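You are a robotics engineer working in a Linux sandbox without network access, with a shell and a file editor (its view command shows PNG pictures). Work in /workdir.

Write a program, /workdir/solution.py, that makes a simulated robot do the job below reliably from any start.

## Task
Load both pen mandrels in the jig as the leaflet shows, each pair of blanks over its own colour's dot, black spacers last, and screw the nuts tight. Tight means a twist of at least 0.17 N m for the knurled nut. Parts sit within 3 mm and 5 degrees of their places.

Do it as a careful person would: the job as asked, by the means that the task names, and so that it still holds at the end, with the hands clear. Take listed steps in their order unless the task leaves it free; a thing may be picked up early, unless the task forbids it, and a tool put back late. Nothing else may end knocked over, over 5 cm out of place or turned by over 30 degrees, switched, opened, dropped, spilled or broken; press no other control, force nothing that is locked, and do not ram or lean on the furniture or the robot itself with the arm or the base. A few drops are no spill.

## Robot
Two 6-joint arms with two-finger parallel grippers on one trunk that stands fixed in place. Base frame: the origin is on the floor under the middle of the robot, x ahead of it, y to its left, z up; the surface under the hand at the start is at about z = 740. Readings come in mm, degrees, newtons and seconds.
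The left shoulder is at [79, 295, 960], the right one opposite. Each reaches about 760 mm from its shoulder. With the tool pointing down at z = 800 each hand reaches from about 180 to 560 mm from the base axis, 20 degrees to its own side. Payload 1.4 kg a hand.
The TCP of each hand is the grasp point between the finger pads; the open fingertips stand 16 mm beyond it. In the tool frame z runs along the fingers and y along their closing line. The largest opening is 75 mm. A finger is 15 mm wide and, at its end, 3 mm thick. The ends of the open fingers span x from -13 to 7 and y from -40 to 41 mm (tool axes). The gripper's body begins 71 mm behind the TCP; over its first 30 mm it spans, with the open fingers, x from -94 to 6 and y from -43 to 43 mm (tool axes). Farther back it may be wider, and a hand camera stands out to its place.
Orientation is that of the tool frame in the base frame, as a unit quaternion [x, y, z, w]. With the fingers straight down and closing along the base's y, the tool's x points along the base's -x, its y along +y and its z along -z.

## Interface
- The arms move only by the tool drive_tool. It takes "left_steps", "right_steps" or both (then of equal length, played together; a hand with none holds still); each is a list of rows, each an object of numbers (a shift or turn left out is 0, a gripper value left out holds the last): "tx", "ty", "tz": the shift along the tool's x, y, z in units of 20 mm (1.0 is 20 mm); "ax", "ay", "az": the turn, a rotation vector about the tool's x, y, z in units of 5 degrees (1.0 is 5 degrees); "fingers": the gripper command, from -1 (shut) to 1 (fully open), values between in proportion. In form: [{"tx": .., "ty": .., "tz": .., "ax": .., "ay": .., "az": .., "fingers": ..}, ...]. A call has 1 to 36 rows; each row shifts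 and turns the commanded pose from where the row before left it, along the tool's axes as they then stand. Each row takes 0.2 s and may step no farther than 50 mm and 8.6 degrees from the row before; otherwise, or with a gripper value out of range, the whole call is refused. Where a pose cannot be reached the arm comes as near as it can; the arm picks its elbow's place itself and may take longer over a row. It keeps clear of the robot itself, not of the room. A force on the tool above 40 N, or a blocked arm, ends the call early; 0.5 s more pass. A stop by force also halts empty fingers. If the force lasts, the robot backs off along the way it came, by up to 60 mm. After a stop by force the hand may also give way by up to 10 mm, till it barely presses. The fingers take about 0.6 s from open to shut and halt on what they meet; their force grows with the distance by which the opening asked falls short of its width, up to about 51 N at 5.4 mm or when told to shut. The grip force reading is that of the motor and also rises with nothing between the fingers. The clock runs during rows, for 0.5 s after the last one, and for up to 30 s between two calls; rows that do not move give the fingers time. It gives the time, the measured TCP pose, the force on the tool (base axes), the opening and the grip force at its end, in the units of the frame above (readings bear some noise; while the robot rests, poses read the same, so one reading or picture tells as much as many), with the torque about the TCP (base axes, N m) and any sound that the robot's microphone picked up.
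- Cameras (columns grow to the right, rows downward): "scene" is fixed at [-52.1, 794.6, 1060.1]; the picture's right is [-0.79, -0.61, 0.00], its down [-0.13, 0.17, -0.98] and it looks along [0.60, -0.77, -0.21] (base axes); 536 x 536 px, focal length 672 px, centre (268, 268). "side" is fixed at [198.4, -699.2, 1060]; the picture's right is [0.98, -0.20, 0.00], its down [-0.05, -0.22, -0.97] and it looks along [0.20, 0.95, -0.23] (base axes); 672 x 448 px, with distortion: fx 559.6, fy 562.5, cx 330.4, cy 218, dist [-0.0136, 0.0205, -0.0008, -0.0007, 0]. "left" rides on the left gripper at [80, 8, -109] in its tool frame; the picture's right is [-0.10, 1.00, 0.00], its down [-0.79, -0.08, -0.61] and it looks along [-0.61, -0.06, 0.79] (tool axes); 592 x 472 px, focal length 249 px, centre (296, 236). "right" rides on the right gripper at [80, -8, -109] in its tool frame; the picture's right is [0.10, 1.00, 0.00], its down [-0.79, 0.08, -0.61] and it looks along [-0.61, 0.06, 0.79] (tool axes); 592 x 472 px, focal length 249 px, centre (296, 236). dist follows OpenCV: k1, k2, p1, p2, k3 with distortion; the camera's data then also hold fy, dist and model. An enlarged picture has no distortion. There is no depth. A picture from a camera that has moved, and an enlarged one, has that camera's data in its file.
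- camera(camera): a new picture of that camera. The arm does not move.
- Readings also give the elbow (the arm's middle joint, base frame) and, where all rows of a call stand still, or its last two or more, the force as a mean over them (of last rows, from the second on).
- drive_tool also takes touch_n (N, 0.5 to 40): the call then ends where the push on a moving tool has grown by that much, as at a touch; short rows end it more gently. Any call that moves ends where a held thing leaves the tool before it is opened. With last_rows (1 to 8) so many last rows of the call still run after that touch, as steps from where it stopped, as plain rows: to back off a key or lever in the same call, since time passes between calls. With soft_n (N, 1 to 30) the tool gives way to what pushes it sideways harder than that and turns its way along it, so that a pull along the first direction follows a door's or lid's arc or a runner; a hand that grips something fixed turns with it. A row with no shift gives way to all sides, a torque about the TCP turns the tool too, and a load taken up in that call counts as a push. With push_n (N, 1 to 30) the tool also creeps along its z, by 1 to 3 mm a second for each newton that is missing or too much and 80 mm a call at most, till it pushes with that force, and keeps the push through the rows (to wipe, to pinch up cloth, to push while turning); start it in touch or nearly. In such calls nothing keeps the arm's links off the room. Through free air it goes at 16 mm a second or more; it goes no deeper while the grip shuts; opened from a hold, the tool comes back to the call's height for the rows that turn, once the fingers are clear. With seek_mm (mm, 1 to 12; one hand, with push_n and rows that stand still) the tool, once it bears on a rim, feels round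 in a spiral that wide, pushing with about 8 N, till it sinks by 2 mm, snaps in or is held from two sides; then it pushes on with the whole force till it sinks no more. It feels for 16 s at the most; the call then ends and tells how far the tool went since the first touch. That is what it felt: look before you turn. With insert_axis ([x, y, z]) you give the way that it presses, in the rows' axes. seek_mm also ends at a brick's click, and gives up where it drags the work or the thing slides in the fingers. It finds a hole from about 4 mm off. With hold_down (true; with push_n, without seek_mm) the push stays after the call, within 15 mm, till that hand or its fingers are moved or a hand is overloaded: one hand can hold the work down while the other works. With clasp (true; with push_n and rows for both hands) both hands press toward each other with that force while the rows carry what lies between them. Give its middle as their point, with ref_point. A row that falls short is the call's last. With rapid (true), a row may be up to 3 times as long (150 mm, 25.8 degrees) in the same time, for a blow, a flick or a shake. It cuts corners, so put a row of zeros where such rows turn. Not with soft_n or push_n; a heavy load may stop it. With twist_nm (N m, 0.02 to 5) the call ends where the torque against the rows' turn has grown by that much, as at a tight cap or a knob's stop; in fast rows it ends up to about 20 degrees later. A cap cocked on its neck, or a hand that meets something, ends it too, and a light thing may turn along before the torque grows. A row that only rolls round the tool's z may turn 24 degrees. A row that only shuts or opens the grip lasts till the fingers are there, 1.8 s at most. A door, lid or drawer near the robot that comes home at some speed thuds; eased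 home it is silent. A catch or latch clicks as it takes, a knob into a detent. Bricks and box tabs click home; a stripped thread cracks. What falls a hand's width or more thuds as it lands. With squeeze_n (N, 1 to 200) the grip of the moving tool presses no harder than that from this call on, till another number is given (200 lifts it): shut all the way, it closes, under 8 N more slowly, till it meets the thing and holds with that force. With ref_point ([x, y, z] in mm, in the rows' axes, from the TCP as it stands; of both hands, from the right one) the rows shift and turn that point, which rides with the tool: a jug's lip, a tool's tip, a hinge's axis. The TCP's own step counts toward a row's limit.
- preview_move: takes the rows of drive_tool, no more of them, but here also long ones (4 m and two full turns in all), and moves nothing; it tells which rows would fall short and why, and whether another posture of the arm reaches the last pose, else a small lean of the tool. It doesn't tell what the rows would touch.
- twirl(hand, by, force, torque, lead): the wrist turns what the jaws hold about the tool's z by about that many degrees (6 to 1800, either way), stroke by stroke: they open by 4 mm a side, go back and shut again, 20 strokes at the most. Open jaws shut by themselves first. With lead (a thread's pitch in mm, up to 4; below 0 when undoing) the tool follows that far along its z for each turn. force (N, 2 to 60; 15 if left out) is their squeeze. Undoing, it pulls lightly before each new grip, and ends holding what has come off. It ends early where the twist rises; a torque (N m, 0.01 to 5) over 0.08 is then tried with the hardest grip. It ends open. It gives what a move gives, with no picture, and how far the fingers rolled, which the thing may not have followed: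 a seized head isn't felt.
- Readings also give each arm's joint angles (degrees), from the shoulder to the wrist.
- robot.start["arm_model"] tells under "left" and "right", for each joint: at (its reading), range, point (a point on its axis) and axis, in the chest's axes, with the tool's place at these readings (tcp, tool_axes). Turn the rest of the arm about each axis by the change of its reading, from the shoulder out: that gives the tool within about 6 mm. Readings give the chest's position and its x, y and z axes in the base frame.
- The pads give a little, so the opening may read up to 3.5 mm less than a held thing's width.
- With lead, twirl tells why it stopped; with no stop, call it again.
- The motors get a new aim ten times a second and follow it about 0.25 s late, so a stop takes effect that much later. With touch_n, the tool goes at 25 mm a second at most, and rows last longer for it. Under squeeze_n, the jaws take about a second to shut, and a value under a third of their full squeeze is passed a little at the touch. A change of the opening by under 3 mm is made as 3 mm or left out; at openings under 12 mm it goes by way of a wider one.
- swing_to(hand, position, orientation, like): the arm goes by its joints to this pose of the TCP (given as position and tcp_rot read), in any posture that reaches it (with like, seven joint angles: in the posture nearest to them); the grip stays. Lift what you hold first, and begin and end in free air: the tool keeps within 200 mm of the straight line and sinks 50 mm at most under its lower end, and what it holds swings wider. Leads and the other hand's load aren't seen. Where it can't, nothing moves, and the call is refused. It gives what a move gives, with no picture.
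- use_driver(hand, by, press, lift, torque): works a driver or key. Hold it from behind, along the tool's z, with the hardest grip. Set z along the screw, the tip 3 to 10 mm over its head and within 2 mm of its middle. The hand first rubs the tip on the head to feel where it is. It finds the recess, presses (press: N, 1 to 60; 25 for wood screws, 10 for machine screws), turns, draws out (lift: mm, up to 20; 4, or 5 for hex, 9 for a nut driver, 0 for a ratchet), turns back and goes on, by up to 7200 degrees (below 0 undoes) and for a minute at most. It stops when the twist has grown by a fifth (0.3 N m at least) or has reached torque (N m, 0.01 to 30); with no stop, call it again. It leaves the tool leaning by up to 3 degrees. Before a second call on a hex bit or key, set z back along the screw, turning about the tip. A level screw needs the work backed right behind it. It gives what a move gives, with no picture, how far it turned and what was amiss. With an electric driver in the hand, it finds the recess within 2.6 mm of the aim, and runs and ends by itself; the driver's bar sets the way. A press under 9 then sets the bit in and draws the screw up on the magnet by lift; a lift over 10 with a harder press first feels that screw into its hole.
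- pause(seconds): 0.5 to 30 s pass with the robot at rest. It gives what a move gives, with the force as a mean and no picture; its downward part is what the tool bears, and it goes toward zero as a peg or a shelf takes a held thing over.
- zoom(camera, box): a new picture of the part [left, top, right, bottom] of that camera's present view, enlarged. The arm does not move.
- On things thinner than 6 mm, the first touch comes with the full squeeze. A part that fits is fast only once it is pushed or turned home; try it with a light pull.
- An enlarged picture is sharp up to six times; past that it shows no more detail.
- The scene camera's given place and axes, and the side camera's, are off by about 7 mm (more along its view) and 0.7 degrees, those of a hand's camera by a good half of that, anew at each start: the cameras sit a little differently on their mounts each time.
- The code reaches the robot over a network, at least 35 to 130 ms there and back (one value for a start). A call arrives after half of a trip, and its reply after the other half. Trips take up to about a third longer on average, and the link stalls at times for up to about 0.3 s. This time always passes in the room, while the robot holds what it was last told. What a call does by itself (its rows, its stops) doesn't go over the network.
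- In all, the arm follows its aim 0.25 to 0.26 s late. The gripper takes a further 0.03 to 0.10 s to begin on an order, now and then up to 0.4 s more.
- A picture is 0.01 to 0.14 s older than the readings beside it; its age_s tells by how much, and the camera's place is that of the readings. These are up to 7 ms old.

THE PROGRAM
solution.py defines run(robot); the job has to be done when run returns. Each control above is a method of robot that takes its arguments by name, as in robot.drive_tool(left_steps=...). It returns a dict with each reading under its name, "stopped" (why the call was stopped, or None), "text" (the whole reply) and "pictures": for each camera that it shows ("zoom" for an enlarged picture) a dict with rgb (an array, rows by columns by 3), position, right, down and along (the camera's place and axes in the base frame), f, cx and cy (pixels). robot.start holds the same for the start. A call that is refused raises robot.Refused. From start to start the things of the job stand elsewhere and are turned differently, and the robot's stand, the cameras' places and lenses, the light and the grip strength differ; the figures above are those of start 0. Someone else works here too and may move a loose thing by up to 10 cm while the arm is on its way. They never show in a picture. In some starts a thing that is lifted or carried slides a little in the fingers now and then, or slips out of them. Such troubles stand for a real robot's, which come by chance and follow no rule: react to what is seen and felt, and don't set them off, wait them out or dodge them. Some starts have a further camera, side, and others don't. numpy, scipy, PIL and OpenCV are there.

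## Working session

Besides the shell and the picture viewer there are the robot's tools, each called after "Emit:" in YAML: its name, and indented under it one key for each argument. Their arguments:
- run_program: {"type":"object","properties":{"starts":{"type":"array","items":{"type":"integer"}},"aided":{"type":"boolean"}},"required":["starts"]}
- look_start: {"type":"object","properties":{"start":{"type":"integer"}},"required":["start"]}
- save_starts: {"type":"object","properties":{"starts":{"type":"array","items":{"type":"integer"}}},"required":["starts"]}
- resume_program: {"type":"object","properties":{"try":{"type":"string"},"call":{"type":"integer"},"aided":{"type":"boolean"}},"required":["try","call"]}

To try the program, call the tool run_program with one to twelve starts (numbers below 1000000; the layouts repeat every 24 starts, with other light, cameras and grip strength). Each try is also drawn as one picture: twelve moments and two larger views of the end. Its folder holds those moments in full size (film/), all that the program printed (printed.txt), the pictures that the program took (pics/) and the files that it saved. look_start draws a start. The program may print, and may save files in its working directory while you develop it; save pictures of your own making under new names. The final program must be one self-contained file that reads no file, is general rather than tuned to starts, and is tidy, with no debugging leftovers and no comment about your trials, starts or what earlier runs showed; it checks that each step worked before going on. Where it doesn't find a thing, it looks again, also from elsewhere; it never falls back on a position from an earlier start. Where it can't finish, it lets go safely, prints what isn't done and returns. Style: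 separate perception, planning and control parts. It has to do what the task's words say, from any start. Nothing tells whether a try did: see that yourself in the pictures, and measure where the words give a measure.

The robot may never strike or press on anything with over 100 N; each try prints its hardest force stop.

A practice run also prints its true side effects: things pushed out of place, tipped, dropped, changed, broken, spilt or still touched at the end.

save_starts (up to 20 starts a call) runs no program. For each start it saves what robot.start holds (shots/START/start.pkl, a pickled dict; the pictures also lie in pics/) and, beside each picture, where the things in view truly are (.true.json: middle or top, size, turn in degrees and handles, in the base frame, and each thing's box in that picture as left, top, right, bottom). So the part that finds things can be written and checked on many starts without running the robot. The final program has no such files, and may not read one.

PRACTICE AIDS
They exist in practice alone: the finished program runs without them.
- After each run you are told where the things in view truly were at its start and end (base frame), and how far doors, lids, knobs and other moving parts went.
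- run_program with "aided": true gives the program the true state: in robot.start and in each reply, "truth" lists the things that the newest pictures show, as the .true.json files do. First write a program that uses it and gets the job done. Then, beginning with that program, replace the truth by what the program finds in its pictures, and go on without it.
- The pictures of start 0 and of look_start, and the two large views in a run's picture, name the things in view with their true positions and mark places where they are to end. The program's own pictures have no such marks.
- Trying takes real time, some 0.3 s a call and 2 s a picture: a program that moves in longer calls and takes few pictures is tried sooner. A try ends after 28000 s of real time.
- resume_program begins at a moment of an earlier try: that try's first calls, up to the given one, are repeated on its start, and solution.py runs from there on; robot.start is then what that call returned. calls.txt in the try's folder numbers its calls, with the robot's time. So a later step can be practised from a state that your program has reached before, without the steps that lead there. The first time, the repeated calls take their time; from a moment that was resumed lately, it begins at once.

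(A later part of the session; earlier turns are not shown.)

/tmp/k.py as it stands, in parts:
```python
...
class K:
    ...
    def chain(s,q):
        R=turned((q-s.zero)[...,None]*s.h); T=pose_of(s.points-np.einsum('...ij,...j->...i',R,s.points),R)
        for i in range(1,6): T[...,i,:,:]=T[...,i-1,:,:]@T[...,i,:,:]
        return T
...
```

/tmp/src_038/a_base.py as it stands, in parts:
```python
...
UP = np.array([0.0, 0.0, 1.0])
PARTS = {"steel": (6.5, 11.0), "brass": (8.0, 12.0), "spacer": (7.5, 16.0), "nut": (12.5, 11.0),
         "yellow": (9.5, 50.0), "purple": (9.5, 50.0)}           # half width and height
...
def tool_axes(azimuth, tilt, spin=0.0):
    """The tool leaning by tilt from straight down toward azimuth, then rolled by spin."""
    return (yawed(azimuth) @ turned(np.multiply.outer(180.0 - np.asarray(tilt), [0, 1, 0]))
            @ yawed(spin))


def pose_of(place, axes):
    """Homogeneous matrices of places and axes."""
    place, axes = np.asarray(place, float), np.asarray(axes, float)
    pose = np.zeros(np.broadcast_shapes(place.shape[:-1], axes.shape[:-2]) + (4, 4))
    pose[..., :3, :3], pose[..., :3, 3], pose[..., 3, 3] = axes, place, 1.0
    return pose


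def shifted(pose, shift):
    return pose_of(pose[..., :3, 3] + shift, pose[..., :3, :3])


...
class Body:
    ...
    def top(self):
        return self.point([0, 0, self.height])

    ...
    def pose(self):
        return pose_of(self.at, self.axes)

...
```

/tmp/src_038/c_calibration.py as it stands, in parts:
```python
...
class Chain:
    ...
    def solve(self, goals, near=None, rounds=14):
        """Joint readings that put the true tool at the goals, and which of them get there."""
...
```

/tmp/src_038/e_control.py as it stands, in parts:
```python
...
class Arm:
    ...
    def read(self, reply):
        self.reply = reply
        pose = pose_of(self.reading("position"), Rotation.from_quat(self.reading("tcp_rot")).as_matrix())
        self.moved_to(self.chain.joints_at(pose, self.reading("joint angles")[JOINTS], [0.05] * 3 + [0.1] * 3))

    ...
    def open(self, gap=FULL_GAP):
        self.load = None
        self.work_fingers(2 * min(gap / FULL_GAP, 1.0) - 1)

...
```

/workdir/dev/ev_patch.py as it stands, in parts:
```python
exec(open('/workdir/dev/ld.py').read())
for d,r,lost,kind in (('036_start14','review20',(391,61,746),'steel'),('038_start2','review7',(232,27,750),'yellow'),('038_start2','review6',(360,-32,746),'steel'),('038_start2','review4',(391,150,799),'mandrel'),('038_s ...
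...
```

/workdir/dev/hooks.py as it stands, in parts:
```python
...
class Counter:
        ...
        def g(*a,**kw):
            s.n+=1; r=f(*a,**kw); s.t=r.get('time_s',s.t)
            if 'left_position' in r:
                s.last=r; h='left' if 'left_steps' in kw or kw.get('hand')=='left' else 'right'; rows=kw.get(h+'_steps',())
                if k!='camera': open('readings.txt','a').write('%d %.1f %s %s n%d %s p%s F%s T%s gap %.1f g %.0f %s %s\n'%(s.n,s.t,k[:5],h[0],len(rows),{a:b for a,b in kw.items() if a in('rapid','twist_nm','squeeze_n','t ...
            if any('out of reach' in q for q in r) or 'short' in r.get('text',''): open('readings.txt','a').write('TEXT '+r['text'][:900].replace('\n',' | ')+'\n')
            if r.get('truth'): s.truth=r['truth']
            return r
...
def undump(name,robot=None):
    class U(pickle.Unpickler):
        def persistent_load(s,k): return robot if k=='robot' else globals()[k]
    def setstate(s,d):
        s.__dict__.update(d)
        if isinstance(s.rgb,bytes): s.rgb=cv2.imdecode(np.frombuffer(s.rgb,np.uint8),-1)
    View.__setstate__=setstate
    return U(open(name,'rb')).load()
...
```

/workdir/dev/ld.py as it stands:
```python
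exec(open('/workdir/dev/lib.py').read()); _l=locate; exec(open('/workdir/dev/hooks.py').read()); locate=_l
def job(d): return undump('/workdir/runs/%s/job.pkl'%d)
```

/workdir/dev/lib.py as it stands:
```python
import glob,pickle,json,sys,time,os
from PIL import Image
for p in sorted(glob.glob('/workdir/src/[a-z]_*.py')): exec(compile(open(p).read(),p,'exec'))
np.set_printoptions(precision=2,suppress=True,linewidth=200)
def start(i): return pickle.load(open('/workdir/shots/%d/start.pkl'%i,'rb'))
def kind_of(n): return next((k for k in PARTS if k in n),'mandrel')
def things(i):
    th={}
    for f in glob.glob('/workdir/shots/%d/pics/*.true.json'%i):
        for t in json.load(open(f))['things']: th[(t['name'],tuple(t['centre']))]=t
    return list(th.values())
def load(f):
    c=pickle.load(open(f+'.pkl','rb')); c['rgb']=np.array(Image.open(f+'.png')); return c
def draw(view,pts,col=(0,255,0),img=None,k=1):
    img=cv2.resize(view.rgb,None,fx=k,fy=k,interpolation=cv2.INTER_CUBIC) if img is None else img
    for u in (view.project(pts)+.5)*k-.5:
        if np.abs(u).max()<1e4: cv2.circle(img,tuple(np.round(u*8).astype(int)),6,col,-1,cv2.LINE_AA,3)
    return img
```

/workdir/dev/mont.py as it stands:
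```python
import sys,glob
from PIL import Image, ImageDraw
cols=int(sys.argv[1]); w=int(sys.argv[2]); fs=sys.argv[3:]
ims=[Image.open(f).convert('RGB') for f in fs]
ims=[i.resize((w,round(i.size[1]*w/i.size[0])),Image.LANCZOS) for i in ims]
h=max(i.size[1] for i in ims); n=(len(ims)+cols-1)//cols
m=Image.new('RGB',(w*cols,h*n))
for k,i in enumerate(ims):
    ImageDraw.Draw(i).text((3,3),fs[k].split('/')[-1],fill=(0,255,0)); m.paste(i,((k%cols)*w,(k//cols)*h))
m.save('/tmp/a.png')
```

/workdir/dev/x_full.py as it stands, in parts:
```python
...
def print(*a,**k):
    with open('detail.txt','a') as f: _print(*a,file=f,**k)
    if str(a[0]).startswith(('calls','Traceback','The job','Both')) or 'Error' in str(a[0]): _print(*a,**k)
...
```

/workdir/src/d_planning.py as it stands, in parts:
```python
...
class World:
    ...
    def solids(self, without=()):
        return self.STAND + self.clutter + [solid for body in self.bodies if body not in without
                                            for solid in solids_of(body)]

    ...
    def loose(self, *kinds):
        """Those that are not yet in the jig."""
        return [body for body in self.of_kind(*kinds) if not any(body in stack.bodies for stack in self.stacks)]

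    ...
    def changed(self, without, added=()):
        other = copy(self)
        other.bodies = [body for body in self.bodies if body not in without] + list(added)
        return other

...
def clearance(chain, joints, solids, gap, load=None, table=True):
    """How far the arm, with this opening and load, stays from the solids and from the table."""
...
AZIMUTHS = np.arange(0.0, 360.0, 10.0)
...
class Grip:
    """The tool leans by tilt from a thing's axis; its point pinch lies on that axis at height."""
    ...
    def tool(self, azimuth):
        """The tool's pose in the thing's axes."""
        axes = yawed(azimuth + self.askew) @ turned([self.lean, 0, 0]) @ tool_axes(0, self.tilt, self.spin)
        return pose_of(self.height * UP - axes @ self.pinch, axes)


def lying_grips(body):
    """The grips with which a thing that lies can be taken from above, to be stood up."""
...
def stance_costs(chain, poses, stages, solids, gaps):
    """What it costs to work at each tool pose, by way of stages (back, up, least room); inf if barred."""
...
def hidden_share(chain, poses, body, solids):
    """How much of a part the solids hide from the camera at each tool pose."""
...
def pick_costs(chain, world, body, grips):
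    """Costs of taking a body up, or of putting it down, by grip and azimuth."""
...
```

Emit:
run_program:
  starts: [2,3,5,6]

```text
start 2: the program ran to its end; ended at 378 s after 219 calls; force stops 0; side effects: none; picture: runs/039_start2/film.png
truly, at the start (base frame, mm): pen mandrel middle [436.0, 250.0, 871.0], turned -90.0 degrees; steel bushing middle [307.0, -233.0, 745.0], turned -101.0 degrees; purple pen blank middle [306.0, 4.0, 765.0], turned -99.0 degrees; brass bushing middle [552.0, 95.0, 746.0], turned -155.0 degrees; purple pen blank middle [369.0, 164.0, 765.0], turned -127.0 degrees; steel bushing middle [313.0, 54.0, 745.0], turned 170.0 degrees; black spacer middle [245.0, -203.0, 748.0], turned 44.0 degrees; pen mandrel middle [504.0, 250.0, 871.0], turned -90.0 degrees; steel bushing middle [597.0, -10.0, 745.0], turned 73.0 degrees; yellow pen blank middle [236.0, 223.0, 765.0], turned 7.0 degrees; brass bushing middle [429.0, -140.0, 746.0], turned -136.0 degrees; yellow pen blank middle [295.0, 164.0, 765.0], turned 106.0 degrees; steel bushing middle [523.0, -44.0, 745.0], turned 120.0 degrees; black spacer middle [351.0, -213.0, 748.0], turned 166.0 degrees; knurled nut middle [308.0, -171.0, 745.0], turned -172.0 degrees; knurled nut middle [560.0, -227.0, 745.0], turned -99.0 degrees
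truly, at the end (base frame, mm): pen mandrel middle [502.0, 107.0, 751.0], turned -151.0 degrees; steel bushing middle [307.0, -233.0, 745.0], turned -101.0 degrees; purple pen blank middle [306.0, 4.0, 765.0], turned -99.0 degrees; brass bushing middle [552.0, 95.0, 746.0], turned -155.0 degrees; purple pen blank middle [369.0, 164.0, 765.0], turned -127.0 degrees; steel bushing middle [313.0, 54.0, 745.0], turned 170.0 degrees; black spacer middle [245.0, -203.0, 748.0], turned 44.0 degrees; pen mandrel middle [295.0, 97.0, 751.0], turned 33.0 degrees; steel bushing middle [597.0, -10.0, 745.0], turned 73.0 degrees; yellow pen blank middle [236.0, 223.0, 765.0], turned 7.0 degrees; brass bushing middle [429.0, -140.0, 746.0], turned -136.0 degrees; yellow pen blank middle [295.0, 164.0, 765.0], turned 106.0 degrees; steel bushing middle [523.0, -44.0, 745.0], turned 120.0 degrees; black spacer middle [351.0, -213.0, 748.0], turned 166.0 degrees; knurled nut middle [308.0, -171.0, 745.0], turned -172.0 degrees; knurled nut middle [560.0, -227.0, 745.0], turned -99.0 degrees
The job is not done: no hand can get at the next part.
calls 219 setbacks 4 t 378 real 223 [0, 0] [False, False]

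start 3: the program ran to its end; ended at 611 s after 329 calls; force stops 0; side effects: none; picture: runs/039_start3/film.png
truly, at the start (base frame, mm): pen mandrel middle [486.0, 200.0, 871.0], turned -90.0 degrees; steel bushing middle [608.0, -274.0, 745.0], turned 39.0 degrees; purple pen blank middle [623.0, 215.0, 765.0], turned -19.0 degrees; brass bushing middle [594.0, 17.0, 746.0], turned -144.0 degrees; purple pen blank middle [522.0, 104.0, 765.0], turned -113.0 degrees; steel bushing middle [398.0, -51.0, 745.0], turned 32.0 degrees; black spacer middle [369.0, -306.0, 748.0], turned -65.0 degrees; pen mandrel middle [554.0, 200.0, 871.0], turned -90.0 degrees; steel bushing middle [634.0, 51.0, 745.0], turned -38.0 degrees; yellow pen blank middle [390.0, -99.0, 765.0], turned 171.0 degrees; brass bushing middle [276.0, -91.0, 746.0], turned -77.0 degrees; yellow pen blank middle [316.0, 188.0, 765.0], turned 6.0 degrees; steel bushing middle [441.0, -264.0, 745.0], turned 129.0 degrees; black spacer middle [569.0, -230.0, 748.0], turned 178.0 degrees; knurled nut middle [306.0, -233.0, 745.0], turned 23.0 degrees; knurled nut middle [422.0, -214.0, 745.0], turned 133.0 degrees
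truly, at the end (base frame, mm): pen mandrel middle [329.0, 173.0, 751.0], turned 68.0 degrees; steel bushing middle [608.0, -274.0, 745.0], turned 39.0 degrees; purple pen blank middle [623.0, 215.0, 765.0], turned -19.0 degrees; brass bushing middle [594.0, 17.0, 746.0], turned -144.0 degrees; purple pen blank middle [522.0, 104.0, 765.0], turned -113.0 degrees; steel bushing middle [398.0, -51.0, 745.0], turned 32.0 degrees; black spacer middle [369.0, -306.0, 748.0], turned -65.0 degrees; pen mandrel middle [385.0, 173.0, 751.0], turned -109.0 degrees; steel bushing middle [634.0, 51.0, 745.0], turned -38.0 degrees; yellow pen blank middle [390.0, -99.0, 765.0], turned 171.0 degrees; brass bushing middle [276.0, -91.0, 746.0], turned -77.0 degrees; yellow pen blank middle [314.0, 226.0, 765.0], turned -109.0 degrees; steel bushing middle [441.0, -264.0, 745.0], turned 129.0 degrees; black spacer middle [569.0, -230.0, 748.0], turned 178.0 degrees; knurled nut middle [306.0, -233.0, 745.0], turned 23.0 degrees; knurled nut middle [422.0, -214.0, 745.0], turned 133.0 degrees
The job is not done: a thing is not found again (mandrel).
calls 329 setbacks 3 t 611 real 404 [0, 0] [False, False]

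start 5: the program ran to its end; ended at 391 s after 216 calls; force stops 0; side effects: none; picture: runs/039_start5/film.png
truly, at the start (base frame, mm): pen mandrel middle [486.0, 200.0, 871.0], turned -90.0 degrees; steel bushing middle [592.0, -183.0, 745.0], turned -151.0 degrees; purple pen blank middle [324.0, -73.0, 765.0], turned 102.0 degrees; brass bushing middle [387.0, -93.0, 746.0], turned -80.0 degrees; purple pen blank middle [413.0, 134.0, 765.0], turned 61.0 degrees; steel bushing middle [573.0, 30.0, 745.0], turned 22.0 degrees; black spacer middle [336.0, -294.0, 748.0], turned 31.0 degrees; pen mandrel middle [554.0, 200.0, 871.0], turned -90.0 degrees; steel bushing middle [399.0, 22.0, 745.0], turned -27.0 degrees; yellow pen blank middle [325.0, 201.0, 765.0], turned 143.0 degrees; brass bushing middle [366.0, -39.0, 746.0], turned -163.0 degrees; yellow pen blank middle [547.0, 278.0, 765.0], turned 120.0 degrees; steel bushing middle [470.0, -206.0, 745.0], turned 174.0 degrees; black spacer middle [294.0, -115.0, 748.0], turned 64.0 degrees; knurled nut middle [427.0, -306.0, 745.0], turned -51.0 degrees; knurled nut middle [584.0, -109.0, 745.0], turned 103.0 degrees
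truly, at the end (base frame, mm): pen mandrel middle [276.0, -98.0, 751.0], turned -4.0 degrees; steel bushing middle [592.0, -183.0, 745.0], turned -151.0 degrees; purple pen blank middle [312.0, -67.0, 765.0], turned 100.0 degrees; brass bushing middle [387.0, -93.0, 746.0], turned -80.0 degrees; purple pen blank middle [413.0, 134.0, 765.0], turned 61.0 degrees; steel bushing middle [573.0, 30.0, 745.0], turned 22.0 degrees; black spacer middle [336.0, -294.0, 748.0], turned 31.0 degrees; pen mandrel middle [490.0, 5.0, 871.0], turned -89.0 degrees; steel bushing middle [399.0, 22.0, 745.0], turned -27.0 degrees; yellow pen blank middle [325.0, 201.0, 765.0], turned 143.0 degrees; brass bushing middle [366.0, -39.0, 746.0], turned -163.0 degrees; yellow pen blank middle [547.0, 278.0, 765.0], turned 120.0 degrees; steel bushing middle [470.0, -206.0, 745.0], turned 174.0 degrees; black spacer middle [285.0, -130.0, 748.0], turned 64.0 degrees; knurled nut middle [427.0, -306.0, 745.0], turned -51.0 degrees; knurled nut middle [584.0, -109.0, 745.0], turned 103.0 degrees
The job is not done: no hand can get at the next part.
calls 216 setbacks 3 t 391 real 196 [1, 0] [False, False]

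start 6: the program ran to its end; ended at 469 s after 258 calls; force stops 0; side effects: none; picture: runs/039_start6/film.png
truly, at the start (base frame, mm): pen mandrel middle [486.0, 200.0, 871.0], turned -90.0 degrees; steel bushing middle [524.0, 82.0, 745.0], turned 88.0 degrees; purple pen blank middle [477.0, 96.0, 765.0], turned 114.0 degrees; brass bushing middle [502.0, -295.0, 746.0], turned -108.0 degrees; purple pen blank middle [567.0, 129.0, 765.0], turned 46.0 degrees; steel bushing middle [618.0, -116.0, 745.0], turned 176.0 degrees; black spacer middle [363.0, -209.0, 748.0], turned 107.0 degrees; pen mandrel middle [554.0, 200.0, 871.0], turned -90.0 degrees; steel bushing middle [648.0, -231.0, 745.0], turned 158.0 degrees; yellow pen blank middle [297.0, -7.0, 765.0], turned -131.0 degrees; brass bushing middle [576.0, -170.0, 746.0], turned -72.0 degrees; yellow pen blank middle [423.0, 245.0, 765.0], turned -94.0 degrees; steel bushing middle [417.0, -174.0, 745.0], turned -51.0 degrees; black spacer middle [584.0, -41.0, 748.0], turned 139.0 degrees; knurled nut middle [362.0, -141.0, 745.0], turned 120.0 degrees; knurled nut middle [394.0, -55.0, 745.0], turned 96.0 degrees
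truly, at the end (base frame, mm): pen mandrel middle [250.0, 21.0, 751.0], turned -99.0 degrees; steel bushing middle [524.0, 82.0, 745.0], turned 88.0 degrees; purple pen blank middle [477.0, 96.0, 765.0], turned 114.0 degrees; brass bushing middle [502.0, -295.0, 746.0], turned -108.0 degrees; purple pen blank middle [567.0, 129.0, 765.0], turned 46.0 degrees; steel bushing middle [618.0, -116.0, 745.0], turned 176.0 degrees; black spacer middle [363.0, -209.0, 748.0], turned 107.0 degrees; pen mandrel middle [490.0, 5.0, 871.0], turned -152.0 degrees; steel bushing middle [648.0, -231.0, 745.0], turned 158.0 degrees; yellow pen blank middle [296.0, -12.0, 765.0], turned -127.0 degrees; brass bushing middle [576.0, -170.0, 746.0], turned -72.0 degrees; yellow pen blank middle [423.0, 245.0, 765.0], turned -94.0 degrees; steel bushing middle [417.0, -174.0, 745.0], turned -51.0 degrees; black spacer middle [393.0, 39.0, 748.0], turned 116.0 degrees; knurled nut middle [362.0, -141.0, 745.0], turned 120.0 degrees; knurled nut middle [394.0, -55.0, 745.0], turned 96.0 degrees
The job is not done: no hand can get at the next part.
calls 258 setbacks 3 t 469 real 228 [1, 0] [False, False]
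```

```bash
cd /workdir && cat > dev/det.sh <<'E'
#!/bin/bash
# details of a run, without the looks at the load that found nothing new
grep -v '^ *\(File\|~\|\^\|raise\|<run\|self\.\|fix =\|found =\|return\|arm\.\|$\)' /workdir/runs/$1/detail.txt | sed 's/  */ /g; s/ lean 0.0 askew 0.0//; s/\[ /[/g; s/ \]/]/g; s/np\.\(float64\|True_\|False_\)/\1/g; s/array//g' | grep -vE '^ load \[(-?[01]\.[0-9]? ?){3}\] \[(-?[01]\.[0-9]? ?){3}\] 0\.[6-9]|still lacks' | cut -c1-150
E
for s in 2 3 5 6; do echo "== $s"; dev/det.sh 039_start$s; done
```

```text
== 2
 > mandrel [418. 250.] l tilt 62 az 190.0 310.0 cost 5.5 yellow call 72 see 0 t 162
 load [-5.8 -3.2 0.1] [-1.3 3.3 -0.1] 0.68
 load [-2.6 -0. -0.1] [0.2 -0.2 -0.] 0.65
 INJECT mandrel [413. 32. 937.] call 101 
 load [-15.8 18.5 -25.8] [7. 6.7 -0.] 0.51
Trying again: the mandrel has slid in the fingers.
 load [0.7 -0.7 0.] [-0.5 -0.5 -0.] 0.54
 load [-5.7 7.4 0.3] [5.6 4.3 -0.] 0.65
Trying again: the socket is not seen where it should be.
Trying again: the socket is not seen where it should be.
 !1 deliver insert_mandrel find_socket look call 123 see 58 gap [4.4, 75.0]
Setback: the socket is not seen where it should be.
 lower 0 0.4 [529.2 17.2 740.4] [0. 0. 1.]
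 lower 6 10.0 [532.1 16.9 738.] [-0.01 0.01 1.]
 > mandrel [532. 17.] l tilt 62 az 200.0 320.0 cost 5.3 purple call 138 see 60 t 251
 !2 take3 take take take come_from_the_side look call 142 see 61 gap [30.4, 75.0]
Setback: the mandrel is not seen where it should be.
 review 2 [('mandrel', ([512., 54., 751.]), True_, 29, float64(0.79))] []
 > mandrel [486. 249.] l tilt 62 az 190.0 310.0 cost 5.4 purple call 166 see 117 t 287
 load [-1.1 0.6 -0.1] [1.3 2.7 -0.1] 0.78
 INJECT mandrel [410. 139. 929.] call 189 topple
 !3 deliver insert_mandrel find_socket carry travel glide glide drive call 192 see 125 gap [0.0, 75.0]
Setback: the held thing left (on purpose).
 review 2 [('mandrel', ([336., 102., 751.]), True_, 96, float64(0.78))] []
 !4 call 215 see 177 gap [12.1, 75.0]
The job is not done: no hand can get at the next part.
calls 219 setbacks 4 t 378 real 223 [0, 0] [False, False]
== 3
 > mandrel [491. 203.] l tilt 62 az 340.0 340.0 cost 5.2 purple call 72 see 0 t 170
 INJECT mandrel [458. 113. 925.] call 89 
 !1 deliver insert_mandrel find_socket carry travel glide glide drive call 91 see 5 gap [0.0, 75.0]
Setback: the held thing left (on purpose).
 review 2 [('mandrel', ([392., 159., 751.]), True_, 76, float64(0.77))] []
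 > mandrel [559. 203.] l tilt 62 az 350.0 350.0 cost 5.5 purple call 110 see 45 t 225
 INJECT mandrel [514. 140. 927.] call 124 topple
 !2 deliver insert_mandrel find_socket carry travel glide glide drive call 127 see 49 gap [0.0, 75.0]
Setback: the held thing left (on purpose).
 review 24 [('mandrel', ([392., 159., 751.]), True_, 76, float64(0.77))] ['mandrel']
 !3 review review call 325 see 489 gap [12.0, 75.0]
The job is not done: a thing is not found again (mandrel).
calls 329 setbacks 3 t 611 real 404 [0, 0] [False, False]
== 5
 > mandrel [482. 194.] l tilt 62 az 340.0 340.0 cost 5.1 purple call 69 see 0 t 167
 INJECT mandrel [428. 67. 927.] call 92 
Trying again: the mandrel has slid through the fingers.
 !1 deliver raise_mandrel look_at_load find_held_mandrel call 98 see 16 gap [5.5, 75.0]
Setback: the mandrel has slid through the fingers.
 load [-20.5 7. -0.2] [1.8 6. -4.1] 0.73
 lower 0 1.4 [369.6 60.1 741.4] [0. 0. 1.]
 lower 6 12.3 [375. 55.7 740.3] [-0.01 0.01 1.]
 > mandrel [375. 56.] r tilt 62 az 70.0 10.0 cost 5.2 yellow call 115 see 28 t 240
 INJECT mandrel [411. -117. 930.] call 139 topple
 !2 deliver insert_mandrel find_socket carry travel glide glide drive call 142 see 36 gap [37.4, 0.0]
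Setback: the held thing left (on purpose).
 review 2 [('mandrel', ([320., -131., 751.]), True_, 60, float64(0.81))] []
 > mandrel [552. 196.] l tilt 62 az 350.0 350.0 cost 5.5 purple call 163 see 84 t 308
 stand [0.5 0.6 0.3]
 !3 call 211 see 103 gap [20.5, 12.1]
The job is not done: no hand can get at the next part.
calls 216 setbacks 3 t 391 real 196 [1, 0] [False, False]
== 6
 > spacer [597. -33.] r tilt 39 lean 0 askew 0.0 az 60.0 40.0 cost 10.2 [390. 20.] call 73 see 0 t 172
 pick [-0.33 -0.76 -2.71]
 > mandrel [496. 207.] l tilt 62 az 340.0 340.0 cost 5.5 purple call 99 see 6 t 230
 INJECT mandrel [454. 89. 929.] call 124 
Trying again: the mandrel has slid through the fingers.
 !1 deliver raise_mandrel look_at_load find_held_mandrel call 130 see 20 gap [4.8, 26.8]
Setback: the mandrel has slid through the fingers.
 load [-11.1 3.3 6.6] [0.1 0.8 -4.1] 0.73
 lower 0 2.7 [409.2 98.3 742.7] [-0. 0. 1.]
 lower 6 14.7 [419.1 92.8 742.7] [-0.03 0.01 1.]
 > mandrel [419. 93.] l tilt 62 az 330.0 330.0 cost 5.2 purple call 149 see 32 t 313
 load [-0. 0. 2.] [0. 0. 0.1] 0.83
 INJECT mandrel [423. 7. 929.] call 177 topple
 !2 deliver insert_mandrel enter carry travel glide glide drive call 180 see 42 gap [0.0, 26.8]
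Setback: the held thing left (on purpose).
 review 2 [('mandrel', ([321., 13., 751.]), True_, 82, float64(0.87))] []
 > mandrel [564. 209.] l tilt 62 az 10.0 310.0 cost 5.6 purple call 202 see 94 t 379
 load [0.1 -0.1 2.3] [-0. -0.3 0.1] 0.72
 load [-7.9 9.6 -0.4] [8.1 6.7 -0.2] 0.85
 load [-2.5 -0.8 0.6] [-1.3 1. 0.1] 0.94
 stand [2.3 -1.8 -0.5]
 !3 call 253 see 116 gap [20.4, 26.8]
The job is not done: no hand can get at the next part.
calls 258 setbacks 3 t 469 real 228 [1, 0] [False, False]
```

```bash
cd /workdir && cat > /tmp/t.py <<'E'
exec(open('/workdir/dev/ld.py').read())
for s in (2,3,5,6):
  J=job('039_start%d'%s); W=J.world
  for m in W.loose('mandrel'):
    print(s,m.at.round(),m.top.round())
    G=lying_grips(m); P=m.pose@np.array([g.tool(90) for g in G])
    for a in J.arms:
        j,r=a.chain.solve(P); cl=clearance(a.chain,j,W.solids([m]),18,table=False)
        c=pick_costs(a.chain,W,m,G).min(1); c2=pick_costs(a.chain,W.changed(W.loose(*PARTS)),m,G).min(1)
        hid=hidden_share(a.chain,shifted(P,30*UP),m,W.solids([m]))
        print('  ',a.side,'reach',r.sum(),'clear',(r&(cl>2.5)).sum(),'seen',(r&(cl>2.5)&(hid<.3)).sum(),np.isfinite(c).sum(),np.isfinite(c2).sum())
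E
python3 /tmp/t.py; python3 dev/mont.py 4 420 runs/039_start[2356]/end.png runs/039_start2/setback1.png runs/039_start2/setback2.png runs/039_start5/see_027.jpg runs/039_start6/see_031.jpg
```

```text
2 [541.   3. 751.] [423. 212. 751.]
   left reach 9 clear 6 seen 2 0 0
   right reach 0 clear 0 seen 0 0 0
2 [395. 107. 751.] [156.  84. 751.]
   left reach 15 clear 6 seen 0 0 0
   right reach 15 clear 6 seen 0 0 0
3 [449. 145. 751.] [216. 201. 751.]
   left reach 9 clear 0 seen 0 0 0
   right reach 9 clear 1 seen 1 0 0
5 [ 371. -160.  751.] [163. -41. 751.]
   left reach 9 clear 2 seen 0 0 0
   right reach 18 clear 2 seen 0 0 0
6 [379.   5. 751.] [141.  37. 751.]
   left reach 12 clear 3 seen 0 0 0
   right reach 18 clear 3 seen 0 0 0
```

View /tmp/a.png

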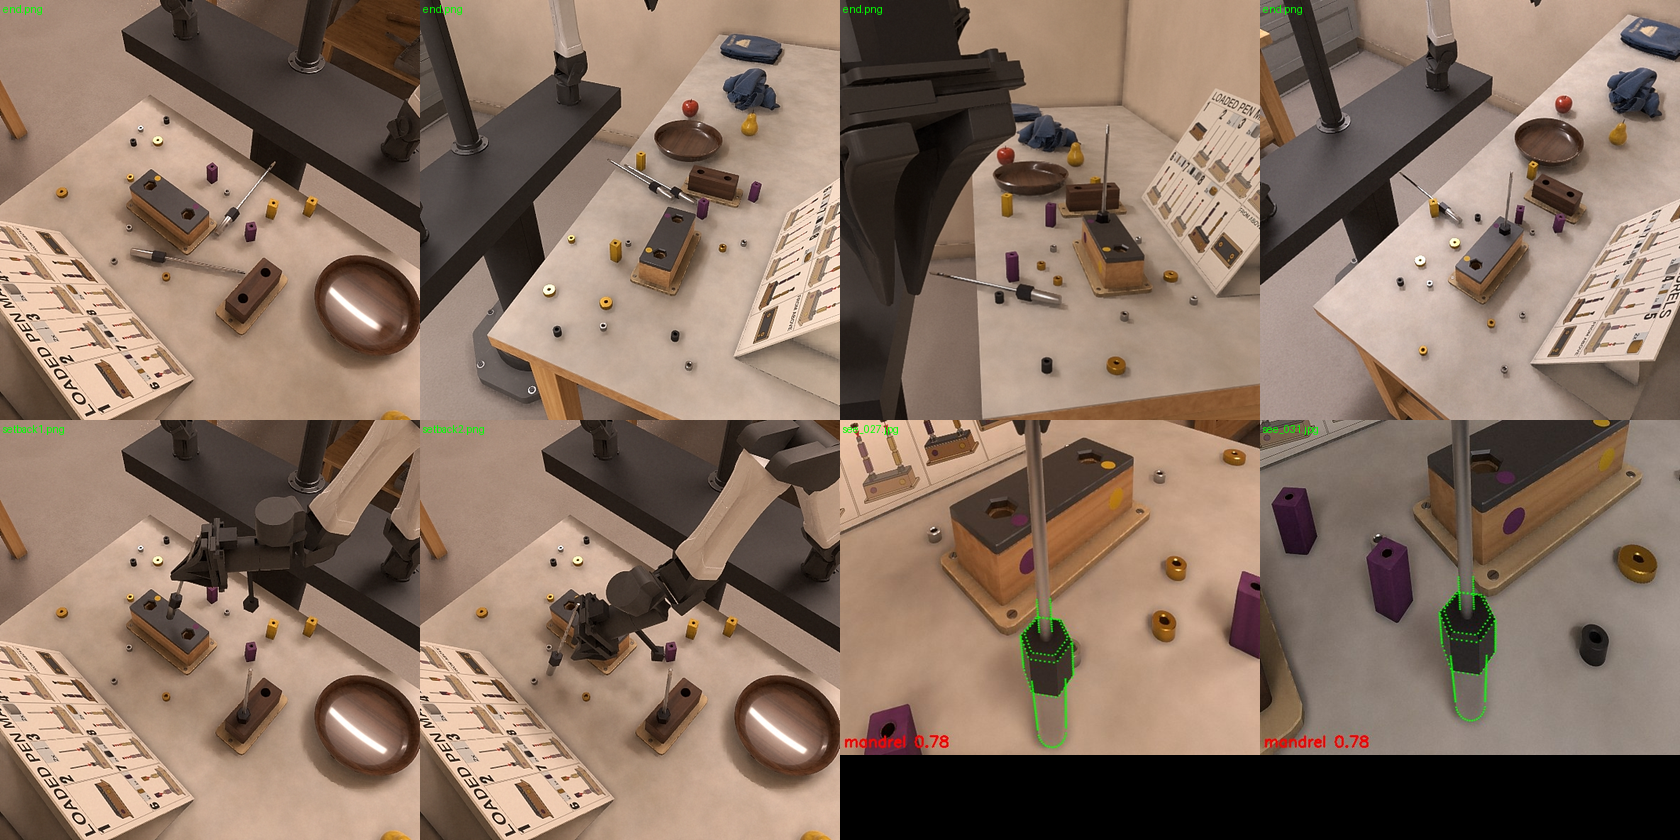

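```bash
cd /workdir && cat > /tmp/t.py <<'E'
exec(open('/workdir/dev/ld.py').read())
J=job('039_start6'); W=J.world; a=J.arms[0]
for tilt in (40,50,60,75):
  for spot in ((300,100),(400,0),(400,150),(300,-50),(500,100)):
    P=pose_of(np.r_[spot,845.],tool_axes(AZIMUTHS,tilt,180))
    j,r=a.chain.solve(P); print(tilt,spot,AZIMUTHS[r&(clearance(a.chain,j,W.STAND,6)>8)])
for s in (2,3,5,6):
  J=job('039_start%d'%s); W=J.world
  for m in W.loose('mandrel'):
    print(s,m.at.round(),m.top.round())
    for h in (90,105,130,150,175,200):
      G=[Grip(t,h,(-1,0,9),spin=sp) for sp in (0,180) for t in (60,75,90,105,120)]; P=m.pose@np.array([g.tool(90) for g in G]); o=[]
      for a in J.arms:
        c=stance_costs(a.chain,P,((0,0,2.5),(0,30,5)),W.solids([m]),18); o.append(''.join('x' if np.isfinite(v) else '.' for v in c))
      print('   ',h,o)
E
python3 /tmp/t.py
```

```text
40 (300, 100) [ 10.  20.  30.  40.  50.  60.  70.  80. 200. 210. 220. 230. 240. 250. 260. 270.]
40 (400, 0) [ 20.  30.  40.  50. 230. 240. 250. 260.]
40 (400, 150) [ 30.  40.  50.  60.  70.  80. 230. 240. 250. 260. 270. 280.]
40 (300, -50) [ 10.  20.  30.  40. 210. 220. 230. 240. 250.]
40 (500, 100) [ 40.  50.  60. 250. 260. 270. 280.]
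50 (300, 100) [ 30.  40.  50.  60.  70. 210. 220. 230. 240. 250. 260. 270.]
50 (400, 0) [ 20.  30.  40. 230. 240. 250. 260.]
50 (400, 150) [ 30.  40.  50.  60.  70. 240. 250. 260. 270. 280.]
50 (300, -50) [ 30. 210. 220. 230. 240. 250.]
50 (500, 100) [ 40.  50.  60. 250. 260. 270. 280.]
60 (300, 100) [ 60. 220. 230. 240. 250. 260. 270.]
60 (400, 0) [ 20.  30.  40. 240. 250. 260.]
60 (400, 150) [ 30.  40.  50.  60.  70. 250. 260. 270. 280.]
60 (300, -50) [220. 230. 240. 250.]
60 (500, 100) [ 40.  50. 260. 270. 280.]
75 (300, 100) [240. 250. 260. 270.]
75 (400, 0) [ 30. 240. 250.]
75 (400, 150) [ 40.  50. 260. 270. 280.]
75 (300, -50) [230. 240.]
75 (500, 100) [ 40.  50. 260. 270.]
2 [541.   3. 751.] [423. 212. 751.]
    90 ['......xx..', '..........']
    105 ['.....xxx..', '..........']
    130 ['.....xxx..', '..........']
    150 ['.....xxx..', '..........']
    175 ['.....xxx..', '..........']
    200 ['.....xxx..', '..........']
2 [395. 107. 751.] [156.  84. 751.]
    90 ['......x...', '......x...']
    105 ['.......x..', '.......x..']
    130 ['.......xx.', '.......xx.']
    150 ['.......xx.', '.......xx.']
    175 ['.......xxx', '.......xxx']
    200 ['.......xxx', '.......xxx']
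3 [449. 145. 751.] [216. 201. 751.]
    90 ['......xx..', '..........']
    105 ['.......xx.', '..........']
    130 ['..........', '..........']
    150 ['..........', '..........']
    175 ['..........', '..x.......']
    200 ['..........', '..........']
5 [ 371. -160.  751.] [163. -41. 751.]
    90 ['..........', '..........']
    105 ['..........', '..........']
    130 ['.......x..', '...x...x..']
    150 ['.......x..', '.......x..']
    175 ['.......x..', '....x..x..']
    200 ['.......xx.', '.......xx.']
6 [379.   5. 751.] [141.  37. 751.]
    90 ['..........', '..........']
    105 ['..........', '..x.......']
    130 ['..........', '...x......']
    150 ['..........', '..........']
    175 ['.......x..', '.......x..']
    200 ['.......xx.', '.......xx.']
```

```bash
cd /workdir && cat > /tmp/t.py <<'E'
exec(open('/workdir/dev/ld.py').read())
S=undump('/workdir/runs/039_start2/sees.pkl')
print([(k,b.kind[0],round(f.score,2)) for _,k,b,f,v,a,kw in S[:62]])
E
python3 /tmp/t.py; cd runs/039_start2; sed -n '/^9[5-9] /,/^141 /p' readings.txt | grep -v swing | cut -c1-120 | head -34; python3 ../../dev/mont.py 4 400 see_0{11,15,19,27,31,58,59,60}.jpg
```

```text
[(1, 'm', 0.63), (2, 'm', 0.56), (3, 'm', 0.43), (4, 'm', 0.52), (5, 'm', 0.68), (6, 'm', 0.48), (7, 'm', 0.65), (8, 'm', 0.47), (9, 'm', 0.52), (10, 'm', 0.65), (11, 'm', 0.62), (12, 'm', 0.44), (13, 'm', 0.62), (14, 'm', 0.62), (15, 'm', 0.64), (16, 'm', 0.43), (17, 'm', 0.55), (18, 'm', 0.64), (19, 'm', 0.6), (20, 'm', 0.42), (21, 'm', 0.59), (22, 'm', 0.63), (23, 'm', 0.64), (24, 'm', 0.66), (25, 'm', 0.57), (26, 'm', 0.65), (27, 'm', 0.66), (28, 'm', 0.18), (29, 'm', 0.46), (30, 'm', 0.51), (31, 'm', 0.42), (32, 'm', 0.54), (33, 'm', 0.47), (34, 'm', 0.59), (35, 'm', 0.54), (36, 'm', 0.53), (37, 'm', 0.5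), (38, 'm', 0.65), (39, 'm', 0.53), (40, 's', 0.0), (41, 'm', 0.64), (42, 'm', 0.51), (43, 'm', 0.63), (44, 'm', 0.64), (45, 'm', 0.64), (46, 'm', 0.52), (47, 'm', 0.63), (48, 'm', 0.64), (49, 's', 0.0), (50, 'm', 0.64), (51, 'm', 0.6), (52, 'm', 0.63), (53, 'm', 0.63), (54, 'm', 0.64), (55, 'm', 0.53), (56, 'm', 0.64), (57, 'm', 0.64), (58, 's', 0.0), (59, 'm', 0.81), (60, 'm', 0.66), (61, 'm', 0.36), (62, 'm', 0.79)]
95 203.0 drive l n5  p[445.8  90.2 960.6] F[-2.  2. -2.] T[0.   0.01 0.06] gap 4.0 g 58  
97 205.3 drive l n5  p[434.4  48.9 969.9] F[-3.  1. -2.] T[0.01 0.07 0.07] gap 4.0 g 58  
99 207.6 drive l n5  p[423.9  24.1 969.9] F[-2.  1. -3.] T[-0.04 -0.01  0.05] gap 4.0 g 58  
101 208.6 drive l n1  p[423.   24.2 961. ] F[-2.  2. -3.] T[-0.01 -0.07  0.02] gap 4.0 g 58  
102 209.6 drive l n1  p[424.9  22.4 965.2] F[-1.  1. -2.] T[0.02 0.04 0.02] gap 11.0 g 0  
103 210.5 drive l n1  p[424.8  22.1 965.4] F[-2.  1.  0.] T[0.   0.01 0.01] gap 4.4 g 58  
104 211.7 drive l n3  p[424.9  21.5 964.4] F[-4.  2.  0.] T[0.01 0.06 0.03] gap 4.4 g 58  
106 213.9 drive l n5  p[425.   24.4 972.6] F[-1.  0. -4.] T[-0.08 -0.03  0.01] gap 4.4 g 58  
109 217.4 drive l n8  p[422.7  17.9 982.9] F[-1.  0. -1.] T[ 0.09 -0.02  0.  ] gap 4.4 g 57  
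112 219.4 drive l n4  p[423.6  19.2 982.5] F[ 0.  0. -0.] T[-0.01 -0.01  0.01] gap 4.4 g 57  
115 223.0 drive l n8  p[416.4  26.4 984. ] F[-0. -1. -0.] T[0.05 0.03 0.02] gap 4.4 g 58  
118 225.1 drive l n4  p[414.7  25.7 983. ] F[ 0. -0.  0.] T[0.05 0.03 0.01] gap 4.4 g 58  
121 227.7 drive l n3  p[416.3  27.8 982.8] F[-2.  0. -2.] T[-0.02  0.05  0.02] gap 4.4 g 58  
126 230.1 drive l n4  p[416.1  26.5 983.4] F[-1.  1. -1.] T[ 0.01  0.05 -0.04] gap 4.4 g 58  
128 235.5 drive l n17  p[535.9  14.6 978.2] F[-4.  1. -2.] T[ 0.   -0.04  0.05] gap 4.4 g 58  
129 239.0 drive l n15  p[536.8  13.7 911.4] F[-0. -1. -1.] T[0.05 0.02 0.02] gap 4.4 g 58  
131 240.6 drive l n4 {'rapid': True} p[538.1  14.6 910.8] F[-0. -1. -2.] T[ 0.02 -0.01  0.01] gap 4.4 g 58  
132 241.9 drive l n4 {'rapid': True} p[538.4  14.6 910.7] F[ 0.  1. -3.] T[0.   0.   0.02] gap 4.4 g 58  
133 243.3 drive l n4 {'rapid': True} p[537.6  14.3 910.4] F[-1.  1. -3.] T[0.04 0.03 0.  ] gap 4.4 g 58  
134 244.6 drive l n4 {'rapid': True} p[537.7  13.7 909.5] F[ 0. -0. -2.] T[ 0.02 -0.02  0.02] gap 4.4 g 58  
135 246.2 drive l n5  p[537.   13.8 899.4] F[-0. -1.  0.] T[0.07 0.05 0.02] gap 4.4 g 58  
136 247.7 drive l n5  p[537.9  14.3 897.2] F[ 0. -1.  0.] T[-0.02  0.08  0.01] gap 4.4 g 58  
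137 248.9 drive l n2  p[539.8  13.9 904. ] F[ 0. -0.  1.] T[-0.02  0.09  0.  ] gap 37.4 g 0  
138 251.1 drive l n8  p[513.2  50.2 902. ] F[ 2. -1. -2.] T[0.   0.05 0.01] gap 37.4 g 0  
139 253.6 drive l n2  p[513.7  50.2 905.9] F[ 2. -1. -2.] T[-0.04  0.01  0.02] gap 30.4 g 0  
141 258.0 drive l n15  p[512.2  45.2 871.2] F[ 0.  1. -2.] T[-0.05 -0.04 -0.02] gap 30.4 g 0  
```

View /tmp/a.png

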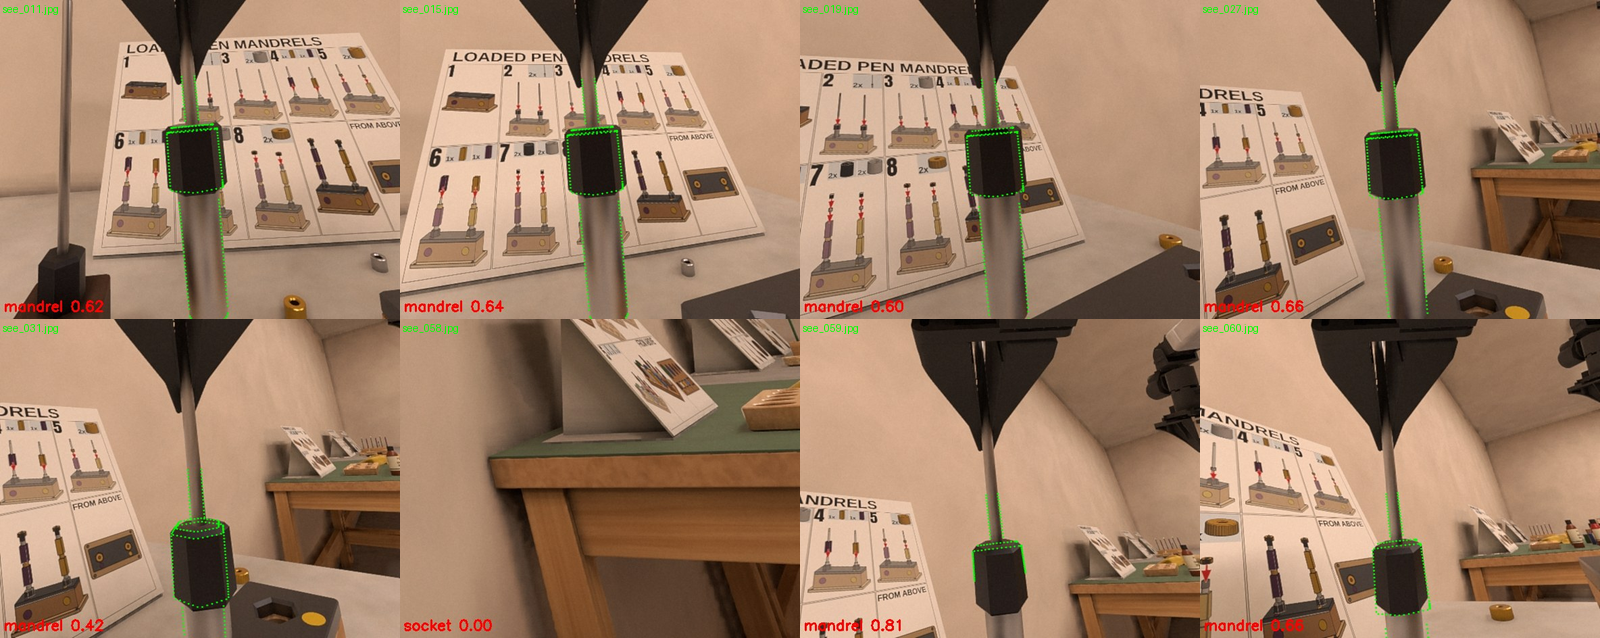

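```bash
cd /workdir; wc -l src/*.py; ls dev; cat dev/build.py
```

```text
   211 src/a_base.py
   788 src/b_perception.py
   214 src/c_calibration.py
   665 src/d_planning.py
   274 src/e_control.py
   175 src/f_survey.py
   497 src/g_skills.py
   131 src/h_job.py
  2955 total
base.py
build.py
det.sh
dry.py
dryall.sh
ds.py
ev_blank.py
ev_cases.py
ev_collar.py
ev_det.py
ev_floor.py
ev_fric.py
ev_hand.py
ev_lean.py
ev_loc.py
ev_map.py
ev_part.py
ev_patch.py
ev_plan.py
ev_play.py
ev_route.py
ev_see.py
ev_shape.py
ev_stray.py
ev_survey.py
ev_tap.py
ev_tip.py
ev_tip2.py
ev_why.py
hooks.py
kin.py
last.sh
ld.py
lib.py
mont.py
per.py
pnp.pkl
routes.pkl
sh_survey.py
sub.py
x_full.py
x_hand.py
x_inject.py
x_l1.py
x_m1.py
x_m2.py
x_n1.py
x_play.py
x_pulse.py
x_settle.py
x_short.py
x_survey.py
x_sync.py
import sys,glob
parts=sorted(glob.glob('/workdir/src/[a-z]_*.py'))
s='\n'.join(open(p).read().rstrip('\n')+'\n' for p in parts)
for extra in sys.argv[1:]:
    s+='\n\n'+open('/workdir/dev/%s.py'%extra).read()
open('/workdir/solution.py','w').write(s)
compile(s,'solution.py','exec'); print(len(s.splitlines()),'lines')
```

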